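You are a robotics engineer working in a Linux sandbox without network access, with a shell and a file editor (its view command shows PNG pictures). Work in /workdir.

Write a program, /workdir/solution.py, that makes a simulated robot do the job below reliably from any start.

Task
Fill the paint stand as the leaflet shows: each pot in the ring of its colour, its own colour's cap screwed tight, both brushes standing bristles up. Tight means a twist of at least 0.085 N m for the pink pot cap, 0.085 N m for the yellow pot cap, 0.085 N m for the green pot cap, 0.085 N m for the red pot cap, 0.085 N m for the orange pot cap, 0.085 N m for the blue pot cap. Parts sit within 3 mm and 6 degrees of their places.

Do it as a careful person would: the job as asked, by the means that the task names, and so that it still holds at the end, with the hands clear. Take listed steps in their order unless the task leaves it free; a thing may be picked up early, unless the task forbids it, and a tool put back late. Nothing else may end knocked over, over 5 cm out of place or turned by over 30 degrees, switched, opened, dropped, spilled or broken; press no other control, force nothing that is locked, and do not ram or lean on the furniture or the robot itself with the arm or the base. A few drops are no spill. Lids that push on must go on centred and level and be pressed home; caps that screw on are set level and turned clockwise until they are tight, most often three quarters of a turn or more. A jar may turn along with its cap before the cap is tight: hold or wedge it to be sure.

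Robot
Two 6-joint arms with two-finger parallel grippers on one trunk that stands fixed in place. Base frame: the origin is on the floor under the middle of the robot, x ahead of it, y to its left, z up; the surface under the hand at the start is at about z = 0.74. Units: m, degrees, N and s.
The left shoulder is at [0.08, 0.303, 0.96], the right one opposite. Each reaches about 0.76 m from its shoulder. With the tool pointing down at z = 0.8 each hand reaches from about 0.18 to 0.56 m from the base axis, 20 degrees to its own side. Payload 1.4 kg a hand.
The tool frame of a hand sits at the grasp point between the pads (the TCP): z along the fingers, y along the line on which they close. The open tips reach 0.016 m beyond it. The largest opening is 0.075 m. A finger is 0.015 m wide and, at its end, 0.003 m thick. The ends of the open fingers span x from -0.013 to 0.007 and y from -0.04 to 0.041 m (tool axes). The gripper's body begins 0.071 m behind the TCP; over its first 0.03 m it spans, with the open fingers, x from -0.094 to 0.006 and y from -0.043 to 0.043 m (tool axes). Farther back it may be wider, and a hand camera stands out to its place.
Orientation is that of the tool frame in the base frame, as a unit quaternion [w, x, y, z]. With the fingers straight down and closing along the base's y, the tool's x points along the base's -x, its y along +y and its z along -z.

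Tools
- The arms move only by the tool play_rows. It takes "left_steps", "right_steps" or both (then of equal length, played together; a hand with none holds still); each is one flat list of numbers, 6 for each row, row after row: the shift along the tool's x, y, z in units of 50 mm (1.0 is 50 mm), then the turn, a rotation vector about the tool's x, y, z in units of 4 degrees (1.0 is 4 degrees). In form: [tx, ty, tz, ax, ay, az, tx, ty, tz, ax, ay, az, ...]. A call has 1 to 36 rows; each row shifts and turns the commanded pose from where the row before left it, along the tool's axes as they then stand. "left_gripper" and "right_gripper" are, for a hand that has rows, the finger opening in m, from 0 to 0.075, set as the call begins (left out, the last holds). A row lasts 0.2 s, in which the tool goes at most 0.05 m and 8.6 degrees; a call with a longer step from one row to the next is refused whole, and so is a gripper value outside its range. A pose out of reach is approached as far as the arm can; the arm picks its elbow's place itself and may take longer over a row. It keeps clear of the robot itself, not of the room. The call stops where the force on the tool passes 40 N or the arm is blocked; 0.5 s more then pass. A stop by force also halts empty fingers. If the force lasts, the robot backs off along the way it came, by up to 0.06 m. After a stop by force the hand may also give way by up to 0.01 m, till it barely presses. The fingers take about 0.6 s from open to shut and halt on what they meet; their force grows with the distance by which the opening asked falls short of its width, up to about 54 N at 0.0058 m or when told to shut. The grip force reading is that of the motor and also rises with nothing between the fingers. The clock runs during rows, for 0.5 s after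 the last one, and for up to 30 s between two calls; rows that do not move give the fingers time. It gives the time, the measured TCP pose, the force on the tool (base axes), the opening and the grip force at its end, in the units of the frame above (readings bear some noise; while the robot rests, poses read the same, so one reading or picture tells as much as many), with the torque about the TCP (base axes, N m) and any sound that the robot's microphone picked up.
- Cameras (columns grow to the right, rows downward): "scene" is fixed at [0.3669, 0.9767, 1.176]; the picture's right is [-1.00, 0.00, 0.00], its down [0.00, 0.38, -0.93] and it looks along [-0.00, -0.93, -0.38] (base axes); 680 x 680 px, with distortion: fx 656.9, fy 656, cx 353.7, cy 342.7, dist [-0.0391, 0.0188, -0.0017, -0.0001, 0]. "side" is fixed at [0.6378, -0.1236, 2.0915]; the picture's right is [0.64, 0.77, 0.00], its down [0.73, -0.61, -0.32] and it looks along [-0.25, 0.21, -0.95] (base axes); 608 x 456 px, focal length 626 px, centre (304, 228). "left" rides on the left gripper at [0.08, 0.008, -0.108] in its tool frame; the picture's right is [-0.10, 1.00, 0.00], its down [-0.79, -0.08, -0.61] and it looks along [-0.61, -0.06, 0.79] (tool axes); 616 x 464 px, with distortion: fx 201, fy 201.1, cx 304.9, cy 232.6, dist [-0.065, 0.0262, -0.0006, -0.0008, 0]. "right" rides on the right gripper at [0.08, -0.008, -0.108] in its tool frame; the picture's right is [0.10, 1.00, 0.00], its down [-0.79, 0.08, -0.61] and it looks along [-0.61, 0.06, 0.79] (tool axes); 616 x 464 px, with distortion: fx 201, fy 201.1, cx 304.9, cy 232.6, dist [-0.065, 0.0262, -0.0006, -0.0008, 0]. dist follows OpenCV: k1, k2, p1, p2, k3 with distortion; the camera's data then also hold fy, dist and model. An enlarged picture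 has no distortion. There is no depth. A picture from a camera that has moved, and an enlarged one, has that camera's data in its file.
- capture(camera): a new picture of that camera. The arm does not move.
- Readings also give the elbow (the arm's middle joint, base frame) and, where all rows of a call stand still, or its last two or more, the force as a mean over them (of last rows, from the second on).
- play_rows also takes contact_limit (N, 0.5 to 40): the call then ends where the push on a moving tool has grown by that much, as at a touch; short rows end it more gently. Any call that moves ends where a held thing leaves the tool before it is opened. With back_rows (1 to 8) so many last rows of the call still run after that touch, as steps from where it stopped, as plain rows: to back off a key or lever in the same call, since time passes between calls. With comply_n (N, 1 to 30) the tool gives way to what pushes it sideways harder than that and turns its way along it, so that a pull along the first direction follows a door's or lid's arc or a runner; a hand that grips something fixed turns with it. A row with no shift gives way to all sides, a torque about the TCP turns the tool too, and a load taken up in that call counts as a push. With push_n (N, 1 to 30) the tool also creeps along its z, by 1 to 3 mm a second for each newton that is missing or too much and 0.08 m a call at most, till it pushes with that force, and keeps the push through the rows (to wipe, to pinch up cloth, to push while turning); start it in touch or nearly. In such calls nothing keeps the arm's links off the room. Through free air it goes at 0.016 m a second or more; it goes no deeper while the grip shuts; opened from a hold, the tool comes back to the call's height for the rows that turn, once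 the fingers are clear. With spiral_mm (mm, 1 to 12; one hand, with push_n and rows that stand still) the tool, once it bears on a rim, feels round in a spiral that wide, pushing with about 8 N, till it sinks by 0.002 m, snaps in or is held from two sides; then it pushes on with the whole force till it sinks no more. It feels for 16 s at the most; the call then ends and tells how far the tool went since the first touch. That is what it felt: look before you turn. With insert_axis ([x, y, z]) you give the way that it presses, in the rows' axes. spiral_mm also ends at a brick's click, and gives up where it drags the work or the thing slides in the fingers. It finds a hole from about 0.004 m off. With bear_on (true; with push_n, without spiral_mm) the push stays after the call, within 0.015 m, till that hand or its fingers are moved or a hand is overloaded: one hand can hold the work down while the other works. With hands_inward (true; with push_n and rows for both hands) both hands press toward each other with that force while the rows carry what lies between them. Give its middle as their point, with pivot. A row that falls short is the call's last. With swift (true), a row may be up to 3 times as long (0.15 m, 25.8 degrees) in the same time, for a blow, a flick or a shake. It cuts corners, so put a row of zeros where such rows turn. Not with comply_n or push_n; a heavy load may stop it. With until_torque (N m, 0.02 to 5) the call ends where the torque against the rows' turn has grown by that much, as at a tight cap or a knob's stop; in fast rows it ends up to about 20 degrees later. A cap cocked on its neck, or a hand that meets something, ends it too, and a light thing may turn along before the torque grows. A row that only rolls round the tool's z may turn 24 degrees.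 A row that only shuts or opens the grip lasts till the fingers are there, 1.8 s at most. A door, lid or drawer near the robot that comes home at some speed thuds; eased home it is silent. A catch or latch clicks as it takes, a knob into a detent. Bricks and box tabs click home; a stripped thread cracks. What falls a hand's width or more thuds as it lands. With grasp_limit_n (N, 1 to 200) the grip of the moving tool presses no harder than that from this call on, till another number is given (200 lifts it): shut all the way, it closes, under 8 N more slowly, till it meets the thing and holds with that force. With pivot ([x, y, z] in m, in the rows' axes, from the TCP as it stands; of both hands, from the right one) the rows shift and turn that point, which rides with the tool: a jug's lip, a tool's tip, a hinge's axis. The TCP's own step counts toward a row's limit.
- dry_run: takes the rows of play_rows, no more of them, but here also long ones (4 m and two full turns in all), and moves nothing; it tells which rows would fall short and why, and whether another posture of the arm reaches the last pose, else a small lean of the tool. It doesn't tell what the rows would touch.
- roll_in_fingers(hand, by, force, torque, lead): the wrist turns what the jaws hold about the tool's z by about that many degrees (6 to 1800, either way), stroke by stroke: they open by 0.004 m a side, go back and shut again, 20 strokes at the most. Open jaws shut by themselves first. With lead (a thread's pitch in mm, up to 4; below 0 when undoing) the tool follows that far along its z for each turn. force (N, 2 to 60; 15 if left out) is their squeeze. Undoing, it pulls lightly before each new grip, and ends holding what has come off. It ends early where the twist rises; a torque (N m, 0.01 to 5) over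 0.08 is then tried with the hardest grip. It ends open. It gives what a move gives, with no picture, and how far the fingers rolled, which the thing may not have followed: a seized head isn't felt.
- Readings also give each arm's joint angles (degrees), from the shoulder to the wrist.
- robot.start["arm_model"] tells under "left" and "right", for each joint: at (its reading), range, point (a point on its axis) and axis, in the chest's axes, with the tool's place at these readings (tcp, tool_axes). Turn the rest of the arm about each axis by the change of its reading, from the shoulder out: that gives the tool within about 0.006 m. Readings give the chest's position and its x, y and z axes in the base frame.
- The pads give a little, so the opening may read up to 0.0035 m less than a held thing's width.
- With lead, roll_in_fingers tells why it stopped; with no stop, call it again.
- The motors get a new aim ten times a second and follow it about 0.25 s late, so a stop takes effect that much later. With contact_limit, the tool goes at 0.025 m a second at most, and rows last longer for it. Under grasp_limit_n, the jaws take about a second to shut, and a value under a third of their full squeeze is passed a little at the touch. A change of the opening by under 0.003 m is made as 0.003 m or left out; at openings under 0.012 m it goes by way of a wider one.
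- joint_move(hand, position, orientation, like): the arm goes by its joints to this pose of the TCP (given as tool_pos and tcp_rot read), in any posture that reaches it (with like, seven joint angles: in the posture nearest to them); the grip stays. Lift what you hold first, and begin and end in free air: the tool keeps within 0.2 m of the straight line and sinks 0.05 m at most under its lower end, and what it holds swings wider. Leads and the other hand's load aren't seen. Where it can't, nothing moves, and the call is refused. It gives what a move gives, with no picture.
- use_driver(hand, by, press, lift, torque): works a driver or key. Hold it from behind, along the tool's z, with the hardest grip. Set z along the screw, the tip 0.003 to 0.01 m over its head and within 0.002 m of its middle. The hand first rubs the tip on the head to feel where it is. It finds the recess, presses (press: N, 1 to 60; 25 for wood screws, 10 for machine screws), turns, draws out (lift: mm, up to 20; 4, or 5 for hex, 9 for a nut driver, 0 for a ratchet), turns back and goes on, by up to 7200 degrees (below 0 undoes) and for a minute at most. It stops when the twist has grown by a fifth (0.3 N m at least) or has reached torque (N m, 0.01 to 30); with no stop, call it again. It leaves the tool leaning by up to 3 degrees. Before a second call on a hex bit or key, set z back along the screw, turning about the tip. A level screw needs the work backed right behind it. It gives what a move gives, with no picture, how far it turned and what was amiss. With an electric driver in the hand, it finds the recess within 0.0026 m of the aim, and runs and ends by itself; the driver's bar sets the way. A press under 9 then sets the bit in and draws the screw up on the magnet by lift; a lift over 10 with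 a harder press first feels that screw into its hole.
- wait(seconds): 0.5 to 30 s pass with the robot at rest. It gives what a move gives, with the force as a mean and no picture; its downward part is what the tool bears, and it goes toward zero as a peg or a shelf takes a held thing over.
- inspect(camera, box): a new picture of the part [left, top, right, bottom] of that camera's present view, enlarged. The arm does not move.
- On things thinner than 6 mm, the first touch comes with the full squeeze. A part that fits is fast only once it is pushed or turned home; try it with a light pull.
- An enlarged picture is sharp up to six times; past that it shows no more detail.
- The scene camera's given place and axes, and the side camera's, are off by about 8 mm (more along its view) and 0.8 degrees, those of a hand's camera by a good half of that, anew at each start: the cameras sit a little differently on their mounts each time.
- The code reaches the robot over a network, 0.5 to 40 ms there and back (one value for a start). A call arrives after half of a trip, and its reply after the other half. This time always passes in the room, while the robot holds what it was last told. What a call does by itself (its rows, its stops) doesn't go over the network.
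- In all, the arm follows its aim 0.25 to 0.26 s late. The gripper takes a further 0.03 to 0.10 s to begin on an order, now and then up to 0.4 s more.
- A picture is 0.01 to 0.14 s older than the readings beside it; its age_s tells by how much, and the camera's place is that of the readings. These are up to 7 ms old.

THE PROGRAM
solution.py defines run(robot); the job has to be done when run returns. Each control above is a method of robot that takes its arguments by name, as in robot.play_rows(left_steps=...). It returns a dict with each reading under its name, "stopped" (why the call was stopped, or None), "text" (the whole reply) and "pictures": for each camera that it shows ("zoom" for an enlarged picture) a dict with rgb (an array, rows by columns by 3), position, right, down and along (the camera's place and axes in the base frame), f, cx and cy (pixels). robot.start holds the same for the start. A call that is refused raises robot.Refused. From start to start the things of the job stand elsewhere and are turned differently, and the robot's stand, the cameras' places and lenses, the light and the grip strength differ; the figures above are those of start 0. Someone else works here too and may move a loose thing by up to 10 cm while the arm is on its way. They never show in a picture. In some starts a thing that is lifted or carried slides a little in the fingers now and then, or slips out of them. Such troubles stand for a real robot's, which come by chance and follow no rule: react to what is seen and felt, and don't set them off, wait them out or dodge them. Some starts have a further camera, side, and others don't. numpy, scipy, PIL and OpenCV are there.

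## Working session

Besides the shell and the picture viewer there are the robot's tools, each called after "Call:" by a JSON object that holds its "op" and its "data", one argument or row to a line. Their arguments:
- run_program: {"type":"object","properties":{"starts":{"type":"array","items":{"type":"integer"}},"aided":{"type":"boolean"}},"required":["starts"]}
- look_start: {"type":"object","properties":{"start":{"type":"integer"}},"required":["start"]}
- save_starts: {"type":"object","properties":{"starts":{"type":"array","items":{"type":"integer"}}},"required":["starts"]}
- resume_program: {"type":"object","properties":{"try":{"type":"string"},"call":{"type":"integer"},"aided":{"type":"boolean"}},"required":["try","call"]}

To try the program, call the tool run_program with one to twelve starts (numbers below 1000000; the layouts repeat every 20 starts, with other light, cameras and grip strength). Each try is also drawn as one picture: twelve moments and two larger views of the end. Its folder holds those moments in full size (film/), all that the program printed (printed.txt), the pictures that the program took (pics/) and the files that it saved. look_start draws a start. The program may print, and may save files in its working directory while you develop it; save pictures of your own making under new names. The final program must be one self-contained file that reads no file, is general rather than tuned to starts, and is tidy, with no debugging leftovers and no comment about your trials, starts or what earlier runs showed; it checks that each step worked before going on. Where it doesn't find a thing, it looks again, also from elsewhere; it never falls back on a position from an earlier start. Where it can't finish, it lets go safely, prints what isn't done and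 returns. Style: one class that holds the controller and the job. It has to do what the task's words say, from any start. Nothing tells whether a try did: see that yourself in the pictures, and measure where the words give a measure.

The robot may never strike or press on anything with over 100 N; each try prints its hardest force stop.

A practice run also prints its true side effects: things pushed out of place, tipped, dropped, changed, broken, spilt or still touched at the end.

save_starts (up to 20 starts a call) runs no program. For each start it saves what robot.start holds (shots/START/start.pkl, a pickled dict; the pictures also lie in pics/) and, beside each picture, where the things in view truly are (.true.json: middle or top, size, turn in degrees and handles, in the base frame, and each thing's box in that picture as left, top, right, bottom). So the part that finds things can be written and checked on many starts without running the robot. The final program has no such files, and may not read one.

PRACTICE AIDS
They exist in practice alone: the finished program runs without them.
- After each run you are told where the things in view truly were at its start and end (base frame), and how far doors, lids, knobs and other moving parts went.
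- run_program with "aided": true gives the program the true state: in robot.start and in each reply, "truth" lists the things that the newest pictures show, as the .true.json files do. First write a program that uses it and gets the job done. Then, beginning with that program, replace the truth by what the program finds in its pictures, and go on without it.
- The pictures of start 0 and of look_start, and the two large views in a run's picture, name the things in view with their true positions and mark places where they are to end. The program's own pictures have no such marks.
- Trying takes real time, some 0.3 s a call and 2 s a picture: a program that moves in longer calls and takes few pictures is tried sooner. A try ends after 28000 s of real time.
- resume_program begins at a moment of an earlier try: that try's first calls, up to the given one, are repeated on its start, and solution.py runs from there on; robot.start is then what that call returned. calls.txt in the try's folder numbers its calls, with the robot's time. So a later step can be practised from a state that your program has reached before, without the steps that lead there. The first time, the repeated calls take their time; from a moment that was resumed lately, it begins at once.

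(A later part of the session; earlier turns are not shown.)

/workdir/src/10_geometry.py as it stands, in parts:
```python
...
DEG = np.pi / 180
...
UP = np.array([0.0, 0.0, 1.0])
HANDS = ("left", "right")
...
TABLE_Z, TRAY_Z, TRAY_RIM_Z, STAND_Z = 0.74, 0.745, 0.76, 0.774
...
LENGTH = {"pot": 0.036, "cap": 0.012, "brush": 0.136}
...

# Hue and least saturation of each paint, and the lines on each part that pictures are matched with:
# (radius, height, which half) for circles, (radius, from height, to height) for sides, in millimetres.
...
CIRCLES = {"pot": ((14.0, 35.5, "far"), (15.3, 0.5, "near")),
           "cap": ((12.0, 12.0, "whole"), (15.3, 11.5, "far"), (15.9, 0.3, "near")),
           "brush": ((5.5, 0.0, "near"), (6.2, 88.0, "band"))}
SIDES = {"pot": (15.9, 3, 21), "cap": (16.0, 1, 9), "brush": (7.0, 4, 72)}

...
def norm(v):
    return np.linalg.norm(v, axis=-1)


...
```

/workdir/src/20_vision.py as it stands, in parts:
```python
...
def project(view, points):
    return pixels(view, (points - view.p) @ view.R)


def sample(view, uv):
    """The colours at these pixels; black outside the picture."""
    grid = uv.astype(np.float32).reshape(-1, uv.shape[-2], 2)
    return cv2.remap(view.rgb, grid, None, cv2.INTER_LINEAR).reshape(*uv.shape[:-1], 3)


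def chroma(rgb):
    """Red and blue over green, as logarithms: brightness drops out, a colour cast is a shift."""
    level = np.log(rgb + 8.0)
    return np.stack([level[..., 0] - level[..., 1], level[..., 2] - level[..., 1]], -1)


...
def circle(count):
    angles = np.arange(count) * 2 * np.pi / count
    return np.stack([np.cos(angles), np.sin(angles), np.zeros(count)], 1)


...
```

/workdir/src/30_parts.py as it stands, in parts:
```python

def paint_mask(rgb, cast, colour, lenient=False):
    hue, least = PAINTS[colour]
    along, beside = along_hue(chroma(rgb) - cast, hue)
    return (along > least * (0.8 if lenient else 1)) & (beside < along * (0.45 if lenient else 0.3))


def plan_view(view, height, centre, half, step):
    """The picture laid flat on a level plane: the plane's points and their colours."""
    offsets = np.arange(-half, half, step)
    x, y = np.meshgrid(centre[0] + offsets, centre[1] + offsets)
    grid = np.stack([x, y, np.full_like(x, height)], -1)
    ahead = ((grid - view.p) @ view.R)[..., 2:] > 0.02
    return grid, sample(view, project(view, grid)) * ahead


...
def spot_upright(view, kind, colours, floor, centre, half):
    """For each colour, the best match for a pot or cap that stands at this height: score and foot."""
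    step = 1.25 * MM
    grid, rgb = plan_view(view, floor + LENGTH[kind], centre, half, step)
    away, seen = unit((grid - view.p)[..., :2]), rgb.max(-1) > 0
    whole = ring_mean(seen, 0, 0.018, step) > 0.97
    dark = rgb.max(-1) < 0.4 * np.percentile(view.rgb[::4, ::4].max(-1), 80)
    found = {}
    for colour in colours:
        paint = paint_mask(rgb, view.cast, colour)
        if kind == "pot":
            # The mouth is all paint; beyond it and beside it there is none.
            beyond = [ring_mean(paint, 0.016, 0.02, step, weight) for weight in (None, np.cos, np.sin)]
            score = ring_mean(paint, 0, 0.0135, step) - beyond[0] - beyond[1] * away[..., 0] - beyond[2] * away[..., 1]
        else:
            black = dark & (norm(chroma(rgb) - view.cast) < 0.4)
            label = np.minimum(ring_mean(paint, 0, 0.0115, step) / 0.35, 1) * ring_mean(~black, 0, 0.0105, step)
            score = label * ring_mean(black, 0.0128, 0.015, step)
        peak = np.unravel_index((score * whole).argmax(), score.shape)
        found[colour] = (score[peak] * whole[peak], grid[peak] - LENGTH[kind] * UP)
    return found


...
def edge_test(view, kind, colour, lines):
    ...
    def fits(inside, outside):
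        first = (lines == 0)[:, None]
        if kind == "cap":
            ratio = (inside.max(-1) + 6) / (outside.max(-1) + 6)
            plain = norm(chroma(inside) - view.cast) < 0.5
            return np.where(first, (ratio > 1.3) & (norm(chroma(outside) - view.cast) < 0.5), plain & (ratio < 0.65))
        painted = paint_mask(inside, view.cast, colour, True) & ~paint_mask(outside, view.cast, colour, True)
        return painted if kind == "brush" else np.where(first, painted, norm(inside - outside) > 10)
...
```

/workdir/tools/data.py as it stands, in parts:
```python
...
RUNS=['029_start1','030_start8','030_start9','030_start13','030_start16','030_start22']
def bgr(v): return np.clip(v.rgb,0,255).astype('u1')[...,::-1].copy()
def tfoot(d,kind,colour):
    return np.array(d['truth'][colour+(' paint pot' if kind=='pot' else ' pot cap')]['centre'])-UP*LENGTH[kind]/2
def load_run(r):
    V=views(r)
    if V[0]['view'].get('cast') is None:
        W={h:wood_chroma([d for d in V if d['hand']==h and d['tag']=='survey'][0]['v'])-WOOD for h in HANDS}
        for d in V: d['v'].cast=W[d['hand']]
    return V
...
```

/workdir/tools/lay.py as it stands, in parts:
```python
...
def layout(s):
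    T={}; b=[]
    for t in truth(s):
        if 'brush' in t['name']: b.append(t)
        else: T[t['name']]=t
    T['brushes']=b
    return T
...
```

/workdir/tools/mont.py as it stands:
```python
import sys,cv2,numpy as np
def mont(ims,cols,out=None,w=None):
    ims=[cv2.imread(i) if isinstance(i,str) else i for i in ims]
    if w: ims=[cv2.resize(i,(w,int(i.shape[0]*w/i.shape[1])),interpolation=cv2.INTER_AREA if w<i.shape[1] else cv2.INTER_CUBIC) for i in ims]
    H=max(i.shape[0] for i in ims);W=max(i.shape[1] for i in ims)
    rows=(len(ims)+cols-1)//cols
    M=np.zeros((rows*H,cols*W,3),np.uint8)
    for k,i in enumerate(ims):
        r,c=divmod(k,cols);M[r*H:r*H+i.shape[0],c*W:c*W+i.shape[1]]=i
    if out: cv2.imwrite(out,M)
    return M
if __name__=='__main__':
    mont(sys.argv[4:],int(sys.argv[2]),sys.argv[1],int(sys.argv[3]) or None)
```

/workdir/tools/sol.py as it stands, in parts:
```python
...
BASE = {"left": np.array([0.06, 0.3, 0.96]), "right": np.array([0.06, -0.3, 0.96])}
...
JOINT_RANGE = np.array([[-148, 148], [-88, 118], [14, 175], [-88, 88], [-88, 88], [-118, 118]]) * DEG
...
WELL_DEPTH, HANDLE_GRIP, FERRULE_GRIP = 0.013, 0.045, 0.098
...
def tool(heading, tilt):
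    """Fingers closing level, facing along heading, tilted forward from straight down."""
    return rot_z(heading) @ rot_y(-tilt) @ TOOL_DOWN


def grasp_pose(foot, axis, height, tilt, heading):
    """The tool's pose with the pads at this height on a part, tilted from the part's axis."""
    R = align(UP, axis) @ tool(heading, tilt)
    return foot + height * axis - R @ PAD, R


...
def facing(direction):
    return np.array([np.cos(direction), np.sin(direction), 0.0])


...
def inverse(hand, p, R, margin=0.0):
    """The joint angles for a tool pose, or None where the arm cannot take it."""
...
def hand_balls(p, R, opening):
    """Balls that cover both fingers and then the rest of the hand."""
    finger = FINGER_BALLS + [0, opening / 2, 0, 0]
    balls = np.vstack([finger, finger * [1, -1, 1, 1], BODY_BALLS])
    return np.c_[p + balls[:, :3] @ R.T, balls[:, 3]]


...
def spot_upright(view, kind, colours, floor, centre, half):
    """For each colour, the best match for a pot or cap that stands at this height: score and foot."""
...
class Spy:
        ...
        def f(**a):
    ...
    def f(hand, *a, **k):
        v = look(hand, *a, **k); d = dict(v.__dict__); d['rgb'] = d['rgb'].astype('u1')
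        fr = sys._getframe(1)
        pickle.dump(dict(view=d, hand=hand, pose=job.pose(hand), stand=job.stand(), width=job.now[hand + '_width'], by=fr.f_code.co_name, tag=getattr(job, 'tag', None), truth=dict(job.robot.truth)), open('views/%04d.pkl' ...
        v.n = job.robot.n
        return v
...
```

```bash
cd /workdir && for f in tools/build.sh tools/dev.py tools/data.py tools/t.py tools/lay.py tools/offplan.py tools/vw.py exp/e7.py exp/h.py; do echo "### $f"; cat $f; done
```

```text
### tools/build.sh
#!/bin/sh
# build.sh [exp.py]: dev build; without argument the final build
cd /workdir
if [ -n "$1" ]; then cat src/[0-8]*.py tools/dev.py "$1" > solution.py
else cat src/[0-9]*.py | grep -v '#DBG' > solution.py; fi
cat src/[0-8]*.py tools/dev.py > tools/sol.py
python3 -m py_compile solution.py
### tools/dev.py

# ---- dev harness
import pickle, os, time, sys
np.set_printoptions(precision=4, suppress=True, linewidth=170)
class Spy:
    def __init__(s, robot):
        s.r = robot; s.start = robot.start; s.Refused = robot.Refused; s.n = 0; s.truth = {}; s.log = []
        s.note(robot.start)
    def note(s, r):
        for t in r.get('truth') or []:
            n = t['name']
            if 'brush' in n: n = 'brush%d' % sum(1 for u in r['truth'][:r['truth'].index(t)] if 'brush' in u['name'])
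            s.truth[n] = t
    def __getattr__(s, k):
        def f(**a):
            r = getattr(s.r, k)(**a)
            if k != 'dry_run': s.n += 1
            s.note(r); s.log.append((s.n, k, a, {x: y for x, y in r.items() if x != 'pictures'}))
            if r.get('stopped'): print('STOP', s.n, k, r['stopped'])
            if k == 'play_rows':
                extra = [l for l in r['text'].split('\n') if l.split(':')[0] not in r or 'sound' in l or 'heard' in l]
                if extra: print('NOTE', s.n, extra)
            return r
        return f
def keep(job, name):
    os.makedirs('/workdir/ck', exist_ok=True)
    d = {k: v for k, v in job.__dict__.items() if k not in ('robot',) and not callable(v)}
    pickle.dump((d, job.robot.n, job.robot.truth), open(f'ck_{name}.pkl', 'wb')); print('CHECKPOINT', name, job.robot.n)
def restore(robot, path, cls=None):
    job = object.__new__(cls or PaintStandJob); d, n, truth = pickle.load(open(path, 'rb'))
    job.__dict__.update(d); job.robot = Spy(robot); job.robot.n = n; job.robot.truth = {**truth, **job.robot.truth}; return job
def record(job):
    look = job.look; os.makedirs('views', exist_ok=True)
    def f(hand, *a, **k):
        v = look(hand, *a, **k); d = dict(v.__dict__); d['rgb'] = d['rgb'].astype('u1')
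        fr = sys._getframe(1)
        pickle.dump(dict(view=d, hand=hand, pose=job.pose(hand), stand=job.stand(), width=job.now[hand + '_width'], by=fr.f_code.co_name, tag=getattr(job, 'tag', None), truth=dict(job.robot.truth)), open('views/%04d.pkl' % job.robot.n, 'wb'))
        v.n = job.robot.n
        return v
    job.look = f
def show(job, hand, *names):
    r = job.now; p, R = job.pose(hand)
    print(job.robot.n, 'p', p, 'F', r.get(hand + '_mean force', r[hand + '_contact_force']), 'T', r[hand + '_torque'], 'w', r[hand + '_width'], r[hand + '_finger_force'], *[(job.robot.truth[n]['centre'], job.robot.truth[n]['yaw'], job.robot.truth[n]['tilt']) for n in names])
def quiet():
    import builtins
    f = open('log.txt', 'w', buffering=1); real = builtins.print
    def p(*a, **k): real(*a, file=f, **{x: y for x, y in k.items() if x != 'file'})
    builtins.print = p
    return real
def tname(part): return part.colour + (' paint pot' if part.kind == 'pot' else ' pot cap')
def true_part(j, part):
    T = j.robot.truth
    if part.kind == 'brush':
        b = T['brush%d' % (part is j.parts[13])]; ax = facing((b['yaw'] + 90) * DEG); return np.array(b['centre']) - ax * .068, ax
    return np.array(T[tname(part)]['centre']) - UP * LENGTH[part.kind] / 2, UP
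### tools/data.py
import sys,glob; sys.path.insert(0,'/workdir/tools')
from sol import *
from mont import mont
def views(run):
    out=[]
    for f in sorted(glob.glob(f'/workdir/runs/{run}/views/*.pkl')):
        d=pickle.load(open(f,'rb')); d['n']=int(f[-8:-4]); d['run']=run; d['v']=SimpleNamespace(**d['view']); d['v'].rgb=d['v'].rgb.astype('f4'); out.append(d)
    return out
def one(run,n):
    d=pickle.load(open(f'/workdir/runs/{run}/views/{n:04d}.pkl','rb')); d['n']=n; d['run']=run; d['v']=SimpleNamespace(**d['view']); d['v'].rgb=d['v'].rgb.astype('f4'); return d
RUNS=['029_start1','030_start8','030_start9','030_start13','030_start16','030_start22']
def bgr(v): return np.clip(v.rgb,0,255).astype('u1')[...,::-1].copy()
def tfoot(d,kind,colour):
    return np.array(d['truth'][colour+(' paint pot' if kind=='pot' else ' pot cap')]['centre'])-UP*LENGTH[kind]/2
def load_run(r):
    V=views(r)
    if V[0]['view'].get('cast') is None:
        W={h:wood_chroma([d for d in V if d['hand']==h and d['tag']=='survey'][0]['v'])-WOOD for h in HANDS}
        for d in V: d['v'].cast=W[d['hand']]
    return V
def overlay(v,crop=True):
    im=(255*(bgr(v)/255)**.7).astype('u1')
    if hasattr(v,'dbg'):
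        rows,uv,n,off,sh,good,seen,m=v.dbg
        for u,nn,o,g in zip(uv,n,off,good):
            if np.isnan(o): cv2.circle(im,tuple(int(round(x)) for x in u),2,(255,0,0),-1)
            else: cv2.circle(im,tuple(int(round(x)) for x in u+o*nn),2,(0,255,0) if g else (0,0,255),-1)
        if crop:
            c=(uv.min(0)+uv.max(0))/2; h=np.ptp(uv,axis=0).max()/2+20
            im=cv2.warpAffine(im,np.array([[150/h,0,150-c[0]*150/h],[0,150/h,150-c[1]*150/h]]),(300,300))
    return im
### tools/t.py
from data import *
import collections
res=collections.defaultdict(list); ims=[]
for r in RUNS:
    V=load_run(r)
    for h,kind in (('left','pot'),('right','cap')):
        d=[d for d in V if d['hand']==h and d['tag']=='survey'][0]; t0=time.time()
        for kk in ('pot','cap'):
            f=spot_upright(d['v'],kk,WELLS,TRAY_Z,[.45,BASE[h][1]],.3)
            print(r,h,kk,' '.join('%.2f:%.0f'%(s,norm(p-tfoot(d,kk,c))*1e3) for c,(s,p) in f.items()),end=' | ')
        print([(np.round(f,3),np.round(a[0],2)) for f,a in spot_brushes(d['v'],.762,[.45,BASE[h][1]],.3)],round(time.time()-t0,1))
    V=[d for d in V if d['tag'] and ' ' in d['tag']]
    for i,d in enumerate(V):
        c,k=d['tag'].split(); v=d['v']
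        if k=='brush':
            b=d['truth']['brush%d'%(i>=39)]; tr=np.array(b['centre'])-facing((b['yaw']+90)*DEG)*.068
            f=spot_brushes(v,.762,tr,.15)
            if not f: print('no brush',r,d['n']); continue
            foot,ax=min(f,key=lambda x:norm(x[0]-tr)); s=1
        else: tr=tfoot(d,k,c); s,foot=spot_upright(v,k,[c],TRAY_Z,tr,.06)[c]; ax=UP
        f=fit_part(v,k,c,foot,ax,np.array([.01,.01,.006]),2*DEG)
        if f is None or s<.55: print('FAIL',r,d['n'],d['tag'],i%3,round(s,2),f is None); ims.append(overlay(v)); continue
        if i%3:
            res[k,'dz'].append((f[0]-tr)[2]*1e3); res[k,'s'].append(s); res[k,'lean'].append(np.arccos(min(1,f[1]@ax))/DEG)
            rows,uv,n,off,sh,good,seen,m=v.dbg
            for l in set(rows[:,9]):
                res[k,l].append(-np.median(m[rows[seen,9]==l])*1e3); res[k,l,'good'].append(good[rows[:,9]==l].mean())
for k in sorted(res,key=str): print(k,np.round([np.nanmean(res[k]),np.nanstd(res[k]),np.nanmin(res[k])],2))
if ims: mont(ims[:15],5,'/workdir/v/a.png',250)
### tools/lay.py
import sys; sys.path.insert(0,'/workdir/tools')
from sol import *
from kin import load, truth
def layout(s):
    T={}; b=[]
    for t in truth(s):
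        if 'brush' in t['name']: b.append(t)
        else: T[t['name']]=t
    T['brushes']=b
    return T
if __name__=='__main__':
  for s in range(20):
    T=layout(s); st=T['paint stand']; c=np.array(st['centre']); R=rot_z(st['yaw']*DEG)
    d=lambda h,p: norm((np.array(p)-BASE[h])[:2])
    W={k:c+R@np.r_[v,0] for k,v in WELLS.items()}; H=[c+R@np.r_[v,0] for v in BRUSH_HOLES]
    f=lambda xs:' '.join('%2.0f'%(100*x) for x in xs)
    print(s,'yaw',int(st['yaw']),'| wL',f(d('left',w) for w in W.values()),'| wR',f(d('right',w) for w in W.values()),'| hL',f(d('left',w) for w in H),'hR',f(d('right',w) for w in H),
      '| pot',f([max(d('left',T[k+' paint pot']['centre']) for k in WELLS if k+' paint pot' in T)]),'cap',f([max(d('right',T[k+' pot cap']['centre']) for k in WELLS if k+' pot cap' in T)]),'br',f(d('right',b['centre']) for b in T['brushes']), [k for k in T if 'pot' not in k and k not in('paint stand','brushes','cap tray')], len(T))
### tools/offplan.py
import sys; sys.path.insert(0,'/workdir/tools')
from sol import *
from kin import load
from lay import layout
def job_for(s):
    j=PaintStandJob(SimpleNamespace(start=load(s))); T=layout(s); st=T['paint stand']
    j.state[36:]=[*st['centre'][:2],st['yaw']*DEG]; j.stand_found=True; k=0
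    for part in j.parts:
        if part.kind=='brush':
            b=T['brushes'][k]; k+=1; part.axis=facing((b['yaw']+90)*DEG); part.foot=np.array(b['centre'])-part.axis*.068
        else:
            t=T[part.colour+(' paint pot' if part.kind=='pot' else ' pot cap')]; part.foot=np.array(t['centre'])-UP*LENGTH[part.kind]/2
    return j
if __name__=='__main__':
  for s in map(int,sys.argv[1:]):
    j=job_for(s); out=[]; t0=time.time()
    for k,part in enumerate(j.parts):
        if part.kind=='brush':
            goal=j.on_stand(BRUSH_HOLES[k-12],-.008); puts=j.stances(part,goal)
            w=min(puts,key=puts.get) if puts else None
            takes={t:j.stance('right',part,part.foot,part.axis,(FERRULE_GRIP,t*DEG))[0] for t in range(60,111,5)}
            tm=min([t for t in takes if takes[t]<99],default=None)
            mx=max([w[1][1]/DEG for w in puts if w[0]=='right'],default=0)
            out.append('B:%s take>=%s Rput<=%.0f'%((w[0][0].upper()+'%.0f(%.0f)'%(w[1][1]/DEG,puts[w][0])) if w else 'NONE',tm,mx))
        else:
            goal=j.on_stand(WELLS[part.colour],-WELL_DEPTH if part.kind=='pot' else .014)
            takes=j.stances(part,part.foot); puts=j.stances(part,goal,UP,20*DEG if part.kind=='cap' else 0)
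            d={w:takes[w][0]+puts[w][0] for w in takes if w in puts}; best=(np.inf,'NONE')
            if d: w=min(d,key=d.get); best=(d[w],w[0][0].upper()+'%.0f'%(w[1][1]/DEG))
            if best[0]>5:
              for c in FREE_CORNERS:
                r=j.stances(part,j.on_stand(c))
                a={w:takes[w][0]+r[w][0] for w in takes if w in r}; b={w:puts[w][0]+r[w][0] for w in puts if w in r}
                if a and b:
                    wa,wb=min(a,key=a.get),min(b,key=b.get); c=max(a[wa],b[wb])+3
                    if c<best[0]: best=(c,wa[0][0].upper()+'%.0f>'%(wa[1][1]/DEG)+wb[0][0].upper()+'%.0f'%(wb[1][1]/DEG))
            out.append('%s(%.0f)'%(best[1],best[0]))
        part.foot,part.axis,part.placed=goal,UP,True
    print(s,' '.join(out[:6]),'|',' '.join(out[6:12]),'|',' '.join(out[12:]),'%.0fs'%(time.time()-t0),flush=True)
### tools/vw.py
import sys,pickle,glob,cv2
sys.path.insert(0,'/workdir/tools')
from mont import mont
# vw.py RUN cols width n n n...
run=sys.argv[1];ims=[]
for n in sys.argv[4:]:
    d=pickle.load(open(f'/workdir/runs/{run}/views/{int(n):04d}.pkl','rb'));im=d['view']['rgb'][...,::-1].copy()
    cv2.putText(im,n,(5,30),0,1,(255,255,255),2);ims.append(im)
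mont(ims,int(sys.argv[2]),'/workdir/v/a.png',int(sys.argv[3]) or None)
### exp/e7.py
def lookout(j, hand, turn, radius=.33, z=.95, tilt=18):
    j.travel(hand, (BASE[hand] + radius * facing(turn)) * [1, 1, 0] + z * UP, tool(turn, tilt * DEG))
def calib(j, hand):
    c = j.stand()[0]; b = bearing(hand, c)
    for dh, tilt, z in ((0, 15, .90), (45, 25, .87), (-45, 25, .87), (0, 38, .87), (20, 5, .89)):
        R = tool(b + dh * DEG, tilt * DEG); p = c * [1, 1, 0] + [0, 0, z] - .03 * facing(b)
        while j.joints_for(hand, p, R, 15 * DEG) is None: p = p - .01 * facing(b)
        j.travel(hand, p, R); j.look_at_stand(hand, True)
def run(robot):
    quiet(); j = PaintStandJob(Spy(robot)); record(j); T = j.robot.truth; rng = np.random.default_rng(int(abs(robot.start['left_tool_pos'][0]) * 1e4))
    for h in HANDS: j.park(h)
    best = (0, None)
    for h in HANDS:
        s = -np.sign(BASE[h][1]); lookout(j, h, 0); j.find_fingertips(h); j.grip(h, .075); j.tag = 'survey'; j.look(h)
        lookout(j, h, s * 35 * DEG); found = spot_stand(j.look(h)); print(found)
        if found[0] > best[0]: best = found
    j.state[36:] = best[1]; j.stand_found = True; j.tag = 'stand'
    for h in HANDS[::-1]: calib(j, h)
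    print(j.state[36:], T['paint stand'])
    for part in j.parts: part.foot, part.axis = true_part(j, part)
    for part in j.parts:
        h = 'left' if part.kind == 'pot' else 'right'; j.tag = part.name
        if part.kind == 'brush':
            ways = [((g, t * DEG), np.arctan2(part.axis[1], part.axis[0])) for g in (HANDLE_GRIP, FERRULE_GRIP) for t in range(70, 106, 5) if j.stance(h, part, part.foot, part.axis, (g, t * DEG))[1] is not None]
        else: ways = [(w[1], s[1]) for w, s in j.stances(part, part.foot).items() if w[0] == h and s[0] < 4]
        grasp, heading = ways[rng.integers(len(ways))]
        p, R = grasp_pose(part.foot, part.axis, *grasp, heading); ends = [part.foot, part.foot + part.axis * LENGTH[part.kind]]
        j.travel(h, p + .075 * UP, R)
        if abs(j.now[h + '_width'] - OPENING[part.kind]) > .002: j.grip(h, OPENING[part.kind], rows=2)
        j.look(h); j.look(h, ends, 35); j.move(h, p + (.04 if part.kind == 'pot' else .028) * UP, R, .05, rest=2); j.look(h, ends, 40)
    for h in HANDS: j.park(h)
### exp/h.py
K = np.array([80, 80, 80, 10, 10, 10.])
PAD = np.array([-.001, 0, .011])
def zoom(j, cam, P, size):
    c = j.scene[cam]; X = np.array(P) - c['position']; u = c['f'] * np.array([X @ c['right'], X @ c['down']]) / (X @ c['along']) + [c['cx'], c['cy']]
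    return j.robot.inspect(camera=cam, box=[int(v) for v in (*(u - size), *(u + size))])
def dither(j, h, q):
    s = np.array([1, -1, 1, -1, 1, 1]) * DEG
    j.play(h, [q + s * A * (-1) ** i for i, A in enumerate(np.arange(1.2, 0, -.1))] + [q])
def jac_at(h, q, held):
    p, R, pts, ax = forward(h, q); return np.vstack([np.cross(ax, p + R @ held - pts).T, ax.T])
def pressed(h, q, held, F):
    return q + jac_at(h, q, held)[:3].T @ F / K
def wrench(j, h, held):
    q = j.joints(h); A = jac_at(h, q, held).T * [1, 1, 1, .003, .003, .03] / (K * JOINT_LAG)[:, None]; b = (j.aimed_joints(h) - q) / JOINT_LAG
    return np.linalg.solve(A.T @ A + np.eye(6) / 100, A.T @ b) * [1, 1, 1, .003, .003, .03]
def ramp(j, h, qs, n=3, rest=1):
    path = []; a = j.aimed_joints(h)
    for q in qs:
        m = max(n, int(np.abs(q - a).max() / DEG / 2.5) + 1) if q is qs[0] else 1
        path += [a + (q - a) * (i + 1) / m for i in range(m)]; a = q
    return j.play(h, path + [a] * rest)
def st(j, h, held, tag, *names):
    p, R = j.pose(h); W = wrench(j, h, held); T = j.robot.truth
    print(j.robot.n, tag, np.round((p + R @ held - j.ref) * 1e3, 1), 'F', np.round(W[:3], 1), 'T', np.round(W[5], 3), 'Tread', j.now[h + '_torque'][2], 'w', j.now[h + '_width'], *[(np.round((T[n]['centre'] - j.ref) * 1e3).astype(int).tolist(), T[n]['yaw'], T[n]['tilt']) for n in names])
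```

```bash
cd /workdir && cat > tools/t2.py <<'EOF'
from data import *
import collections
res=collections.defaultdict(list)
for r in RUNS:
    V=load_run(r)
    print(r,{h:np.round([d for d in V if d['hand']==h][0]['v'].cast,2) for h in HANDS})
    V=[d for d in V if d['tag'] and ' ' in d['tag']]
    for i,d in enumerate(V):
        c,k=d['tag'].split(); v=d['v']
        if k=='brush' or i%3!=1: continue
        tr=tfoot(d,k,c); s,foot=spot_upright(v,k,[c],TRAY_Z,tr,.03)[c]
        pts=foot+UP*LENGTH[k]+np.vstack([circle(12)*rr for rr in (.003,.006,.008)])
        rgb=sample(v,project(v,pts)[None])[0]; t=np.median(chroma(rgb),0)-v.cast
        res[k,c].append((np.degrees(np.arctan2(t[1],t[0])),norm(t),np.median(rgb.max(-1)),s))
for k in res: print(k,' '.join('%4.0f/%.2f/%3.0f/%.2f'%x for x in res[k]))
EOF
python3 tools/t2.py; python3 - <<'EOF'
import sys; sys.path.insert(0,'/workdir/tools')
from lay import *
T=layout(0)
for k,t in T.items():
    if k!='brushes' and 'pot' not in k: print(k,t['centre'],t.get('size'),t.get('tilt'))
EOF
cd tools && python3 offplan.py 0 1 2 3 4 5 6 7 8 9 > /tmp/a.txt & cd /workdir/tools && python3 offplan.py 10 11 12 13 14 15 16 17 18 19 > /tmp/b.txt; wait; cat /tmp/a.txt /tmp/b.txt
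```

```text
029_start1 {'left': array([-0.04,  0.12]), 'right': array([-0.01,  0.05])}
030_start8 {'left': array([ 0.04, -0.03]), 'right': array([ 0.05, -0.05])}
030_start9 {'left': array([0.01, 0.04]), 'right': array([-0.01,  0.05])}
030_start13 {'left': array([0.01, 0.  ]), 'right': array([ 0.  , -0.01])}
030_start16 {'left': array([ 0.01, -0.04]), 'right': array([ 0.03, -0.02])}
030_start22 {'left': array([-0.02,  0.06]), 'right': array([-0.08,  0.07])}
('pot', 'green') -138/1.03/ 21/0.99 -140/1.07/ 17/0.99 -139/1.31/ 21/0.99 -137/0.87/ 13/0.98 -140/0.99/ 21/0.99 -134/0.92/ 19/0.99
('pot', 'yellow')  -83/2.58/133/0.98  -83/2.30/121/0.98  -82/2.08/119/0.99  -80/2.21/103/0.97  -83/2.22/115/0.98  -82/2.68/161/0.97
('pot', 'pink')   32/2.37/141/0.97   32/2.28/107/0.98   31/2.21/111/0.98   32/2.35/ 95/0.97   31/2.16/109/0.99   31/2.30/134/0.98
('pot', 'blue')  108/1.01/ 50/0.96  105/0.90/ 36/0.97  109/1.07/ 31/0.96  105/0.99/ 24/0.98  114/1.10/ 36/0.99  117/1.15/ 41/0.93
('pot', 'orange')  -65/2.13/151/0.62  -62/1.92/109/0.61  -62/1.98/142/0.71  -53/1.87/115/0.85  -49/1.83/109/0.84  -60/2.24/165/0.62
('pot', 'red')   -2/2.22/ 73/0.97   -1/1.67/ 60/1.00   -1/2.14/ 68/0.98   -0/1.94/ 52/0.97    1/1.96/ 57/0.99   -2/1.96/ 63/0.99
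('cap', 'green') -134/0.50/118/0.93 -139/0.56/103/0.89 -144/0.91/ 90/0.77 -143/0.62/ 88/0.95 -139/0.61/101/0.95 -136/0.43/148/0.91
('cap', 'yellow')  -80/1.13/167/0.94  -79/0.93/204/0.89  -83/1.66/213/0.46  -82/1.29/215/0.97  -81/1.21/157/0.92  -82/1.28/207/0.93
('cap', 'pink')   26/0.74/214/0.95   30/0.85/200/0.91   24/0.62/192/0.92   26/0.74/241/0.94   20/0.48/171/0.95   10/0.31/232/0.90
('cap', 'blue')  108/0.36/166/0.89  105/0.38/100/0.92  111/0.69/173/0.62  115/0.51/108/0.95  101/0.44/104/0.95  118/0.20/138/0.92
('cap', 'orange')  -38/0.45/218/0.94  -32/0.57/173/0.03  -31/0.72/182/0.88  -40/0.50/173/0.95  -34/0.44/150/0.97  -37/0.68/198/0.95
('cap', 'red')   -8/0.65/216/0.93   -4/0.88/152/0.89  -10/0.42/220/0.94   -8/0.71/212/0.93   -7/0.71/126/0.97  -22/0.20/189/0.94
paint stand [0.387, 0.136, 0.757] [0.29, 0.15, 0.034] 0
cap tray [0.361, -0.164, 0.75] [0.22, 0.27, 0.02] 0
0 L15(0) L15(0) L15(0) L15(0) L15(0) L15(0) | L15(0) R20(2) L15(0) L20(1) L20(2) L15(0) | B:L45(2) take>=70 Rput<=75 B:L45(2) take>=70 Rput<=75 5s
1 L20(2) L30(2) L40(4) L15(0) L20(1) L30(3) | R20(2) R30(4) R15>L40(7) R25(2) R15>L20(4) L40(5) | B:L45(2) take>=100 Rput<=75 B:L55(3) take>=100 Rput<=75 5s
2 L35(4) L25(2) L20(1) L25>R35(6) L40(4) L30(2) | R40(5) R25(3) R15(1) R35(3) R20(2) R15(0) | B:L55(3) take>=100 Rput<=75 B:L45(2) take>=100 Rput<=75 4s
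3 L15(0) L15(1) L15(0) L15(0) L15(0) L15(0) | R25(2) R15(1) R15(1) R20(1) R15(1) R15(0) | B:L45(2) take>=70 Rput<=75 B:R45(3) take>=70 Rput<=75 5s
4 L15(0) L15(0) L20(1) L15(0) L15(0) L25(2) | R25(2) R20(2) R20(2) R40(4) R35(5) L30(2) | B:L45(2) take>=90 Rput<=75 B:L45(2) take>=90 Rput<=75 5s
5 L35(3) L20>R20(4) L20>R30(6) L30(2) R35(4) L25>R40(8) | R15(1) R20(2) R30(4) R20(1) R30(4) R40(5) | B:L45(2) take>=95 Rput<=75 B:R50(3) take>=100 Rput<=75 5s
6 L15(0) L15(0) L15(0) L20(1) L15(0) L15(0) | L25(2) R35(4) L30(2) L40(4) R25(3) R15(0) | B:L45(2) take>=80 Rput<=75 B:L45(2) take>=75 Rput<=75 5s
7 L25(2) L15(0) L15(0) L30(3) L20(1) L15(0) | R25(2) R15(1) R15(1) R15(0) R15(1) R15(0) | B:L45(2) take>=80 Rput<=75 B:L45(2) take>=85 Rput<=75 5s
8 L15(1) L15(1) L15(0) L15(1) L0(7) L15(0) | L15(0) R15(1) L20(1) R15(0) R15(2) L15(2) | B:R45(3) take>=65 Rput<=75 B:L45(2) take>=65 Rput<=75 7s
9 L45(5) L30(3) L25(2) L45(5) L30(3) L25(2) | R20>L45(9) R25>L30(6) R20>L20(5) R40(5) R35(4) R25(2) | B:L65(4) take>=100 Rput<=75 B:L45(2) take>=100 Rput<=75 6s
10 L45(7) L40(4) L35(3) L45>R40(8) R45(5) L45(5) | R40(5) R30(3) R15(1) R40(5) R30(3) R15(0) | B:R60(4) take>=95 Rput<=75 B:L45(2) take>=100 Rput<=75 5s
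11 L15(0) L15(1) L30(3) L15(0) L15(0) L25(2) | R15(1) R15(1) R25(3) R20(1) R25(3) R35(3) | B:L45(2) take>=90 Rput<=75 B:R45(2) take>=90 Rput<=75 5s
12 L15(0) L15(1) L15(0) L15(0) L15(1) L15(0) | L30(3) R15(2) R15(1) R20(1) R15(1) R15(0) | B:L45(2) take>=70 Rput<=75 B:R45(2) take>=70 Rput<=75 5s
13 L15>R35(7) L40(5) L30(3) L40(5) L30(3) L20(1) | R35(4) R40(5) R40(7) R25(2) R25(3) R30(3) | B:R45(2) take>=85 Rput<=75 B:L45(2) take>=85 Rput<=75 5s
14 L15(1) L15(1) L25(2) L15(1) L25(3) L35(4) | R15(1) R15(1) R15(1) R30(2) R25(3) R20(2) | B:L45(2) take>=70 Rput<=75 B:L45(2) take>=70 Rput<=75 5s
15 L25(2) L15(0) L15(0) L15(0) L15(0) L15(0) | L30(2) R35(5) L30(3) R15(1) R25(3) L20(1) | B:L45(2) take>=80 Rput<=75 B:L45(2) take>=80 Rput<=75 5s
16 L15(1) L15(2) L15(0) L15(0) L15(2) L15(0) | R15(1) R15(1) R15(2) R15(0) R15(1) R15(1) | B:L45(3) take>=65 Rput<=75 B:L45(2) take>=65 Rput<=75 6s
17 L30(4) L25(2) L25(2) L15(0) L15(0) L20(1) | L30(3) R20>L25(6) L30(2) R30(2) L40(5) L20(1) | B:L45(2) take>=90 Rput<=75 B:L45(2) take>=90 Rput<=75 6s
18 L15>R25(5) L40(4) L35(3) L35(3) L25(2) L20(1) | R15(1) R20(2) R30(3) R15(0) R15(1) R20(1) | B:R45(2) take>=90 Rput<=75 B:L45(2) take>=90 Rput<=75 5s
19 L15(0) L15(0) L15(0) L15(0) L15(0) L15(0) | L20(1) R25>L15(6) L20(1) L35(3) L30(3) L15(0) | B:L45(2) take>=80 Rput<=75 B:R45(2) take>=80 Rput<=75 5s
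```

```bash
cd /workdir && cat > tools/t3.py <<'EOF'
from data import *
ims=[]
for r in ['030_start22','030_start8','030_start9']:
    V=load_run(r)
    V=[d for d in V if d['tag'] and ' ' in d['tag']]
    for i,d in enumerate(V):
        c,k=d['tag'].split(); v=d['v']
        if k!='cap' or i%3!=1: continue
        tr=tfoot(d,k,c); u=project(v,tr+UP*.008); im=bgr(v); h=v.f[0]*.03/norm(tr-v.p)
        ims.append(cv2.warpAffine(im,np.array([[80/h,0,80-u[0]*80/h],[0,80/h,80-u[1]*80/h]]),(160,160)))
mont(ims,6,'/workdir/v/a.png',160)
EOF
python3 tools/t3.py
```

```text
(no output)
```

View /workdir/v/a.png

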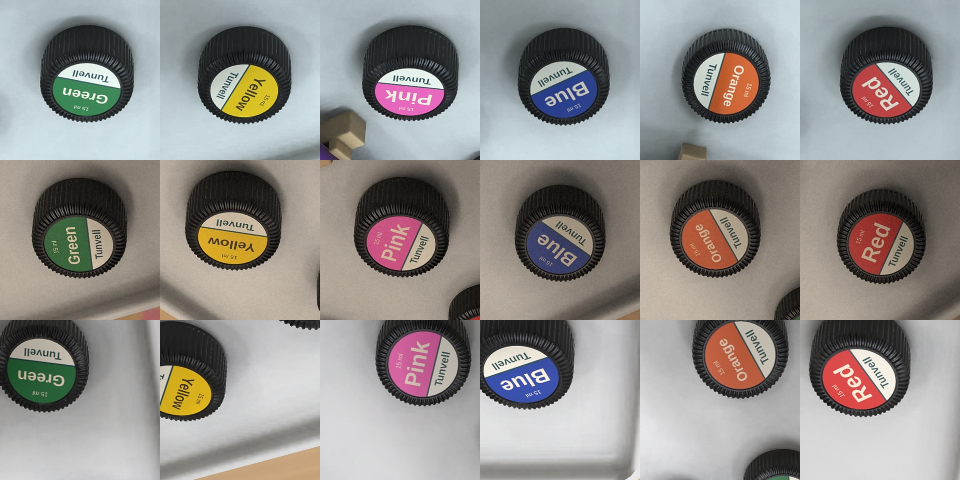

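```bash
cd /workdir && cat > tools/t2.py <<'EOF'
from data import *
import collections
res=collections.defaultdict(list)
for r in RUNS:
    V=load_run(r)
    V=[d for d in V if d['tag'] and ' ' in d['tag']]
    for i,d in enumerate(V):
        c,k=d['tag'].split(); v=d['v']
        if k=='brush' or i%3==1: continue
        tr=tfoot(d,k,c); s,foot=spot_upright(v,k,[c],TRAY_Z,tr,.03)[c]
        pts=foot+UP*LENGTH[k]+np.vstack([circle(24)*rr for rr in (.002,.004,.006,.008,.0095)])
        rgb=sample(v,project(v,pts)[None])[0]; t=chroma(rgb)-v.cast; t=np.median(t[norm(t)>np.percentile(norm(t),65)],0)
        res[k,c].append((np.degrees(np.arctan2(t[1],t[0])),norm(t)))
for k in res: print(k,' '.join('%4.0f/%.1f'%x for x in res[k]))
EOF
python3 tools/t2.py
```

```text
('pot', 'green') -141/1.1 -135/1.4 -141/1.4 -140/1.3 -141/1.5 -139/1.3 -138/1.2 -139/0.8 -140/1.3 -140/1.2 -147/0.8 -136/1.0
('pot', 'yellow')  -85/3.0  -81/2.6  -84/2.7  -38/0.0  -83/2.5  -82/2.3  -80/2.3  -80/2.1  -84/2.6  -82/2.0  -83/2.7  -81/2.7
('pot', 'pink')   31/2.8   31/2.8   32/2.4   31/2.4   30/2.4   30/2.6   32/2.5   33/2.4   32/2.4   31/2.5   31/2.6   31/2.7
('pot', 'blue')  109/1.1  102/1.1  112/1.1  105/1.0  117/1.1  111/1.1  111/1.1  105/1.0  114/1.1  108/1.1  120/1.0  111/1.1
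('pot', 'orange')  -65/2.1  -61/2.3  -66/2.2  -54/1.6  -67/2.2  -59/2.2  -56/2.0  -54/1.9  -59/1.8  -48/1.8  -66/2.3  -58/2.1
('pot', 'red')    8/2.1   -1/2.2    1/2.1    1/1.9    2/2.2    0/2.2    2/2.1    1/1.7    1/2.0    2/1.9    6/1.9   -0/2.1
('cap', 'green') -140/0.6 -142/0.8 -141/0.6 -143/0.7 -142/0.8 -143/0.9 -141/0.7 -148/1.1 -139/0.6 -143/0.7 -143/0.7 -143/0.8
('cap', 'yellow')  -81/1.4  -81/1.5  -81/1.0  -82/1.4  -83/1.5  -82/1.5  -83/1.5  -82/1.4  -81/1.4  -83/1.7  -82/1.2  -82/1.5
('cap', 'pink')   28/0.6   30/1.0   30/0.7   29/0.9   27/0.7   28/1.0   29/0.8   29/0.9   28/0.8   30/1.1   29/0.6   30/1.0
('cap', 'blue')  111/0.4  110/0.6  103/0.4  107/0.6  113/0.6  109/0.7  113/0.6  115/0.8  110/0.5  115/0.8  114/0.5  112/0.6
('cap', 'orange')  -43/0.9  -39/1.0  -82/0.0  -33/0.8  -32/0.7  -46/1.2  -40/0.9  -48/1.2  -36/0.8  -49/1.3  -41/0.9  -46/1.2
('cap', 'red')   -7/0.7   -4/1.0   -6/0.8   -7/1.4   -5/0.7   -4/1.1   -7/0.9   -3/1.1   -7/0.8   -5/1.4   -5/0.8   -4/1.1
```

```bash
cd /workdir && python3 - <<'EOF'
import re
p='src/10_geometry.py'; s=open(p).read()
a=s.index('# Hue and least saturation'); b=s.index('WOOD = ')
s=s[:a]+'''# Each paint's range of hues and least saturation, and the lines on each part that pictures are matched with:
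# (radius, height, which half) for circles, (radius, from height, to height) for sides, in millimetres.
PAINTS = {"green": (-175, -115, 0.3), "yellow": (-105, -73, 0.62), "orange": (-73, -22, 0.58), "red": (-22, 15, 0.42),
          "pink": (15, 43, 0.4), "purple": (38, 75, 0.3), "blue": (85, 140, 0.27)}
'''+s[b:]
s=s.replace('((12.0, 12.0, "whole"), (15.3, 11.5, "far"), (15.9, 0.3, "near"))','((11.55, 12.0, "whole"), (15.2, 11.5, "far"), (15.8, 0.3, "near"))').replace('"cap": (16.0, 1, 9)','"cap": (15.75, 1, 9)').replace('"pot": (15.9, 3, 21)','"pot": (15.7, 3, 21)')
open(p,'w').write(s)
p='src/30_parts.py'; s=open(p).read()
a=s.index('def paint_mask'); b=s.index('def plan_view')
s=s[:a]+'''def paint_mask(rgb, cast, colour, strength=1.0):
    (low, high, least), tints = PAINTS[colour], chroma(rgb) - cast
    hue = np.arctan2(tints[..., 1], tints[..., 0]) / DEG
    return (hue > low) & (hue < high) & (norm(tints) > least * strength)


'''+s[b:]
s=s.replace('paint = paint_mask(rgb, view.cast, colour)\n        if kind','paint = paint_mask(rgb, view.cast, colour, 1.5 if kind == "pot" else 1)\n        if kind')
s=s.replace('paint_mask(inside, view.cast, colour, True) & ~paint_mask(outside, view.cast, colour, True)','paint_mask(inside, view.cast, colour) & ~paint_mask(outside, view.cast, colour)')
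open(p,'w').write(s)
EOF
tools/build.sh exp/e7.py; python3 tools/t.py
```

```text
029_start1 left pot 0.83:2 0.95:3 0.93:5 0.88:3 0.85:1 0.93:5 | 029_start1 left cap 0.38:492 0.02:618 0.00:657 0.26:553 0.04:784 0.07:356 | [] 0.7
029_start1 right pot 0.41:494 0.55:639 0.33:611 0.40:558 0.10:529 0.35:473 | 029_start1 right cap 0.68:53 0.56:56 0.72:38 0.56:65 0.62:49 0.53:41 | [] 0.7
FAIL 029_start1 116 purple brush 0 1 True
030_start8 left pot 0.20:23 0.51:213 0.99:11 0.17:276 0.12:275 1.00:7 | 030_start8 left cap 0.05:174 0.04:209 0.01:288 0.09:240 0.09:296 0.09:471 | [] 0.6
030_start8 right pot 0.22:787 0.00:1024 0.00:1022 0.00:1002 0.00:935 0.00:933 | 030_start8 right cap 0.23:412 0.01:314 0.00:410 0.00:517 0.01:285 0.12:496 | [] 0.6
FAIL 030_start8 61 yellow pot 2 0.0 True
030_start9 left pot 0.78:10 0.94:2 0.94:13 0.83:7 0.88:5 0.91:14 | 030_start9 left cap 0.45:459 0.00:771 0.32:661 0.31:526 0.06:766 0.07:607 | [] 0.6
030_start9 right pot 0.39:474 0.49:622 0.32:659 0.12:530 0.11:528 0.29:536 | 030_start9 right cap 0.91:20 0.62:39 0.84:20 0.32:30 0.87:28 0.22:16 | [] 0.6
030_start13 left pot 0.90:9 0.95:10 0.95:13 0.91:12 0.87:6 0.95:11 | 030_start13 left cap 0.39:499 0.01:632 0.07:645 0.41:572 0.23:835 0.09:505 | [] 0.6
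030_start13 right pot 0.30:521 0.38:653 0.00:1021 0.31:590 0.01:547 0.00:940 | 030_start13 right cap 0.90:17 0.88:23 -0.00:392 0.93:18 0.88:19 0.01:123 | [] 0.6
030_start16 left pot 0.28:4 0.46:227 1.00:7 0.99:5 0.05:272 0.98:7 | 030_start16 left cap 0.27:491 0.00:764 0.00:886 0.26:557 0.02:320 0.09:317 | [] 0.6
030_start16 right pot 0.00:878 0.00:931 0.00:944 0.00:935 0.00:841 0.00:856 | 030_start16 right cap 0.00:389 0.00:401 0.00:314 0.00:432 0.00:352 0.00:456 | [] 0.6
030_start22 left pot 0.81:3 0.94:6 0.93:10 0.83:5 0.90:2 0.94:6 | 030_start22 left cap 0.39:502 0.18:652 0.00:878 0.25:586 0.16:783 0.02:810 | [] 0.6
030_start22 right pot 0.34:504 0.38:636 0.25:652 0.29:580 0.16:538 0.07:515 | 030_start22 right cap 0.89:11 0.79:16 0.09:11 0.87:14 0.90:13 0.01:23 | [(array([ 0.467, -0.384,  0.762]), np.float64(1.0)), (array([ 0.465, -0.34 ,  0.762]), np.float64(1.0))] 0.6
('brush', 'dz') [-2.36  2.21 -5.9 ]
('brush', 'lean') [0.75 0.57 0.15]
('brush', 's') [1. 0. 1.]
('brush', np.float64(-1.0)) [-0.08  0.08 -0.37]
('brush', np.float64(-1.0), 'good') [0.74 0.07 0.49]
('brush', np.float64(0.0)) [ 0.07  0.21 -0.01]
('brush', np.float64(0.0), 'good') [0.33 0.37 0.  ]
('brush', np.float64(1.0)) [ 0.    0.01 -0.01]
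('brush', np.float64(1.0), 'good') [0.87 0.27 0.  ]
('cap', 'dz') [-2.55  2.07 -6.9 ]
('cap', 'lean') [0.97 0.39 0.29]
('cap', 's') [0.91 0.05 0.72]
('cap', np.float64(-1.0)) [ 0.08  0.05 -0.1 ]
('cap', np.float64(-1.0), 'good') [0.95 0.08 0.67]
('cap', np.float64(0.0)) [-0.08  0.06 -0.33]
('cap', np.float64(0.0), 'good') [0.97 0.06 0.55]
('cap', np.float64(1.0)) [ 0.06  0.05 -0.05]
('cap', np.float64(1.0), 'good') [0.9  0.07 0.71]
('cap', np.float64(2.0)) [-0.    0.02 -0.05]
('cap', np.float64(2.0), 'good') [0.9  0.08 0.68]
('pot', 'dz') [ 0.12  2.   -3.78]
('pot', 'lean') [0.82 0.48 0.07]
('pot', 's') [0.96 0.04 0.74]
('pot', np.float64(-1.0)) [-0.15  0.23 -0.84]
('pot', np.float64(-1.0), 'good') [0.54 0.14 0.18]
('pot', np.float64(0.0)) [ 0.02  0.02 -0.01]
('pot', np.float64(0.0), 'good') [0.93 0.07 0.77]
('pot', np.float64(1.0)) [-0.    0.22 -0.83]
('pot', np.float64(1.0), 'good') [0.47 0.16 0.16]
numpy/_core/fromnumeric.py:3860: RuntimeWarning: Mean of empty slice.
  return _methods._mean(a, axis=axis, dtype=dtype,
numpy/_core/_methods.py:144: RuntimeWarning: invalid value encountered in scalar divide
  ret = ret.dtype.type(ret / rcount)
```

```bash
cd /workdir && cat > tools/t4.py <<'EOF'
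import sys; sys.path.insert(0,'/workdir/tools')
from sol import *
res=[]
for x in np.arange(.34,.58,.03):
  for z in np.arange(.84,1.0,.03):
    for hd in (30,40,50,60,70):
      foot=np.array([x,0,z]); marg=99; gap=1
      P={}
      for g,ts in ((HANDLE_GRIP,(65,80,95,110)),(FERRULE_GRIP,(45,55,65,80,95,110))):
        for t in ts:
          for h,s in (('right',1),('left',-1)):
            p,R=grasp_pose(foot,UP,g,t*DEG,s*hd*DEG); P[h,g,t]=(p,R)
            for back in (0,.06):
              q=inverse(h,p-R[:,2]*back,R,-1)
              m=-99 if q is None else min((q-JOINT_RANGE[:,0]).min(),(JOINT_RANGE[:,1]-q).min(),q[2]-40*DEG)/DEG
              marg=min(marg,m)
      pairs=[(('right',HANDLE_GRIP,g),('left',FERRULE_GRIP,t)) for g in (65,80,95,110) for t in (45,65)]+[(('right',FERRULE_GRIP,g),('left',HANDLE_GRIP,80)) for g in (65,80,95,110)]
      for a,b in pairs:
        A,B=hand_balls(*P[a],.032),hand_balls(*P[b],.032)
        gap=min(gap,(norm(A[:,None,:3]-B[None,:,:3])-A[:,None,3]-B[None,:,3]).min())
      res.append((round(marg,1),round(gap*1e3),round(x,2),round(z,2),hd))
for r in sorted(res,reverse=True)[:14]: print(*r)
# lookouts
for rad,z,t in ((.26,.93,-5),(.24,.92,-5),(.28,.93,-10),(.42,.92,12),(.42,.95,12),(.36,.95,10)):
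    p=(BASE['left']+rad*facing(0))*[1,1,0]+z*UP; R=tool(0,t*DEG); q=inverse('left',p,R,-1); print(rad,z,t,None if q is None else np.round(q/DEG),np.round(p+R@[.08,0,-.108],3))
EOF
python3 tools/t4.py
```

```text
-10.8 -22 0.52 0.99 30
-10.9 -19 0.52 0.99 40
-14.0 -19 0.49 0.99 40
-14.0 -22 0.49 0.99 30
-14.3 -19 0.55 0.96 40
-14.3 -22 0.55 0.96 30
-14.9 -9 0.49 0.99 50
-17.0 -10 0.49 0.99 60
-17.0 -19 0.46 0.99 40
-17.2 -22 0.46 0.99 30
-17.9 -9 0.46 0.99 50
-18.4 -19 0.52 0.96 40
-18.4 -22 0.52 0.96 30
-18.6 -9 0.52 0.96 50
0.26 0.93 -5 [  0.  13. 103.  69.  -0.   0.] [0.25  0.3   1.045]
0.24 0.92 -5 [  0.   9. 110.  66.  -0.   0.] [0.23  0.3   1.035]
0.28 0.93 -10 [ 0. 22. 93. 76. -0.  0.] [0.28 0.3  1.05]
0.42 0.92 12 [ 0. 32. 76. 60. -0.  0.] [0.379 0.3   1.009]
0.42 0.95 12 [ 0. 32. 69. 67. -0.  0.] [0.379 0.3   1.039]
0.36 0.95 10 [ 0. 20. 87. 63. -0.  0.] [0.322 0.3   1.042]
```

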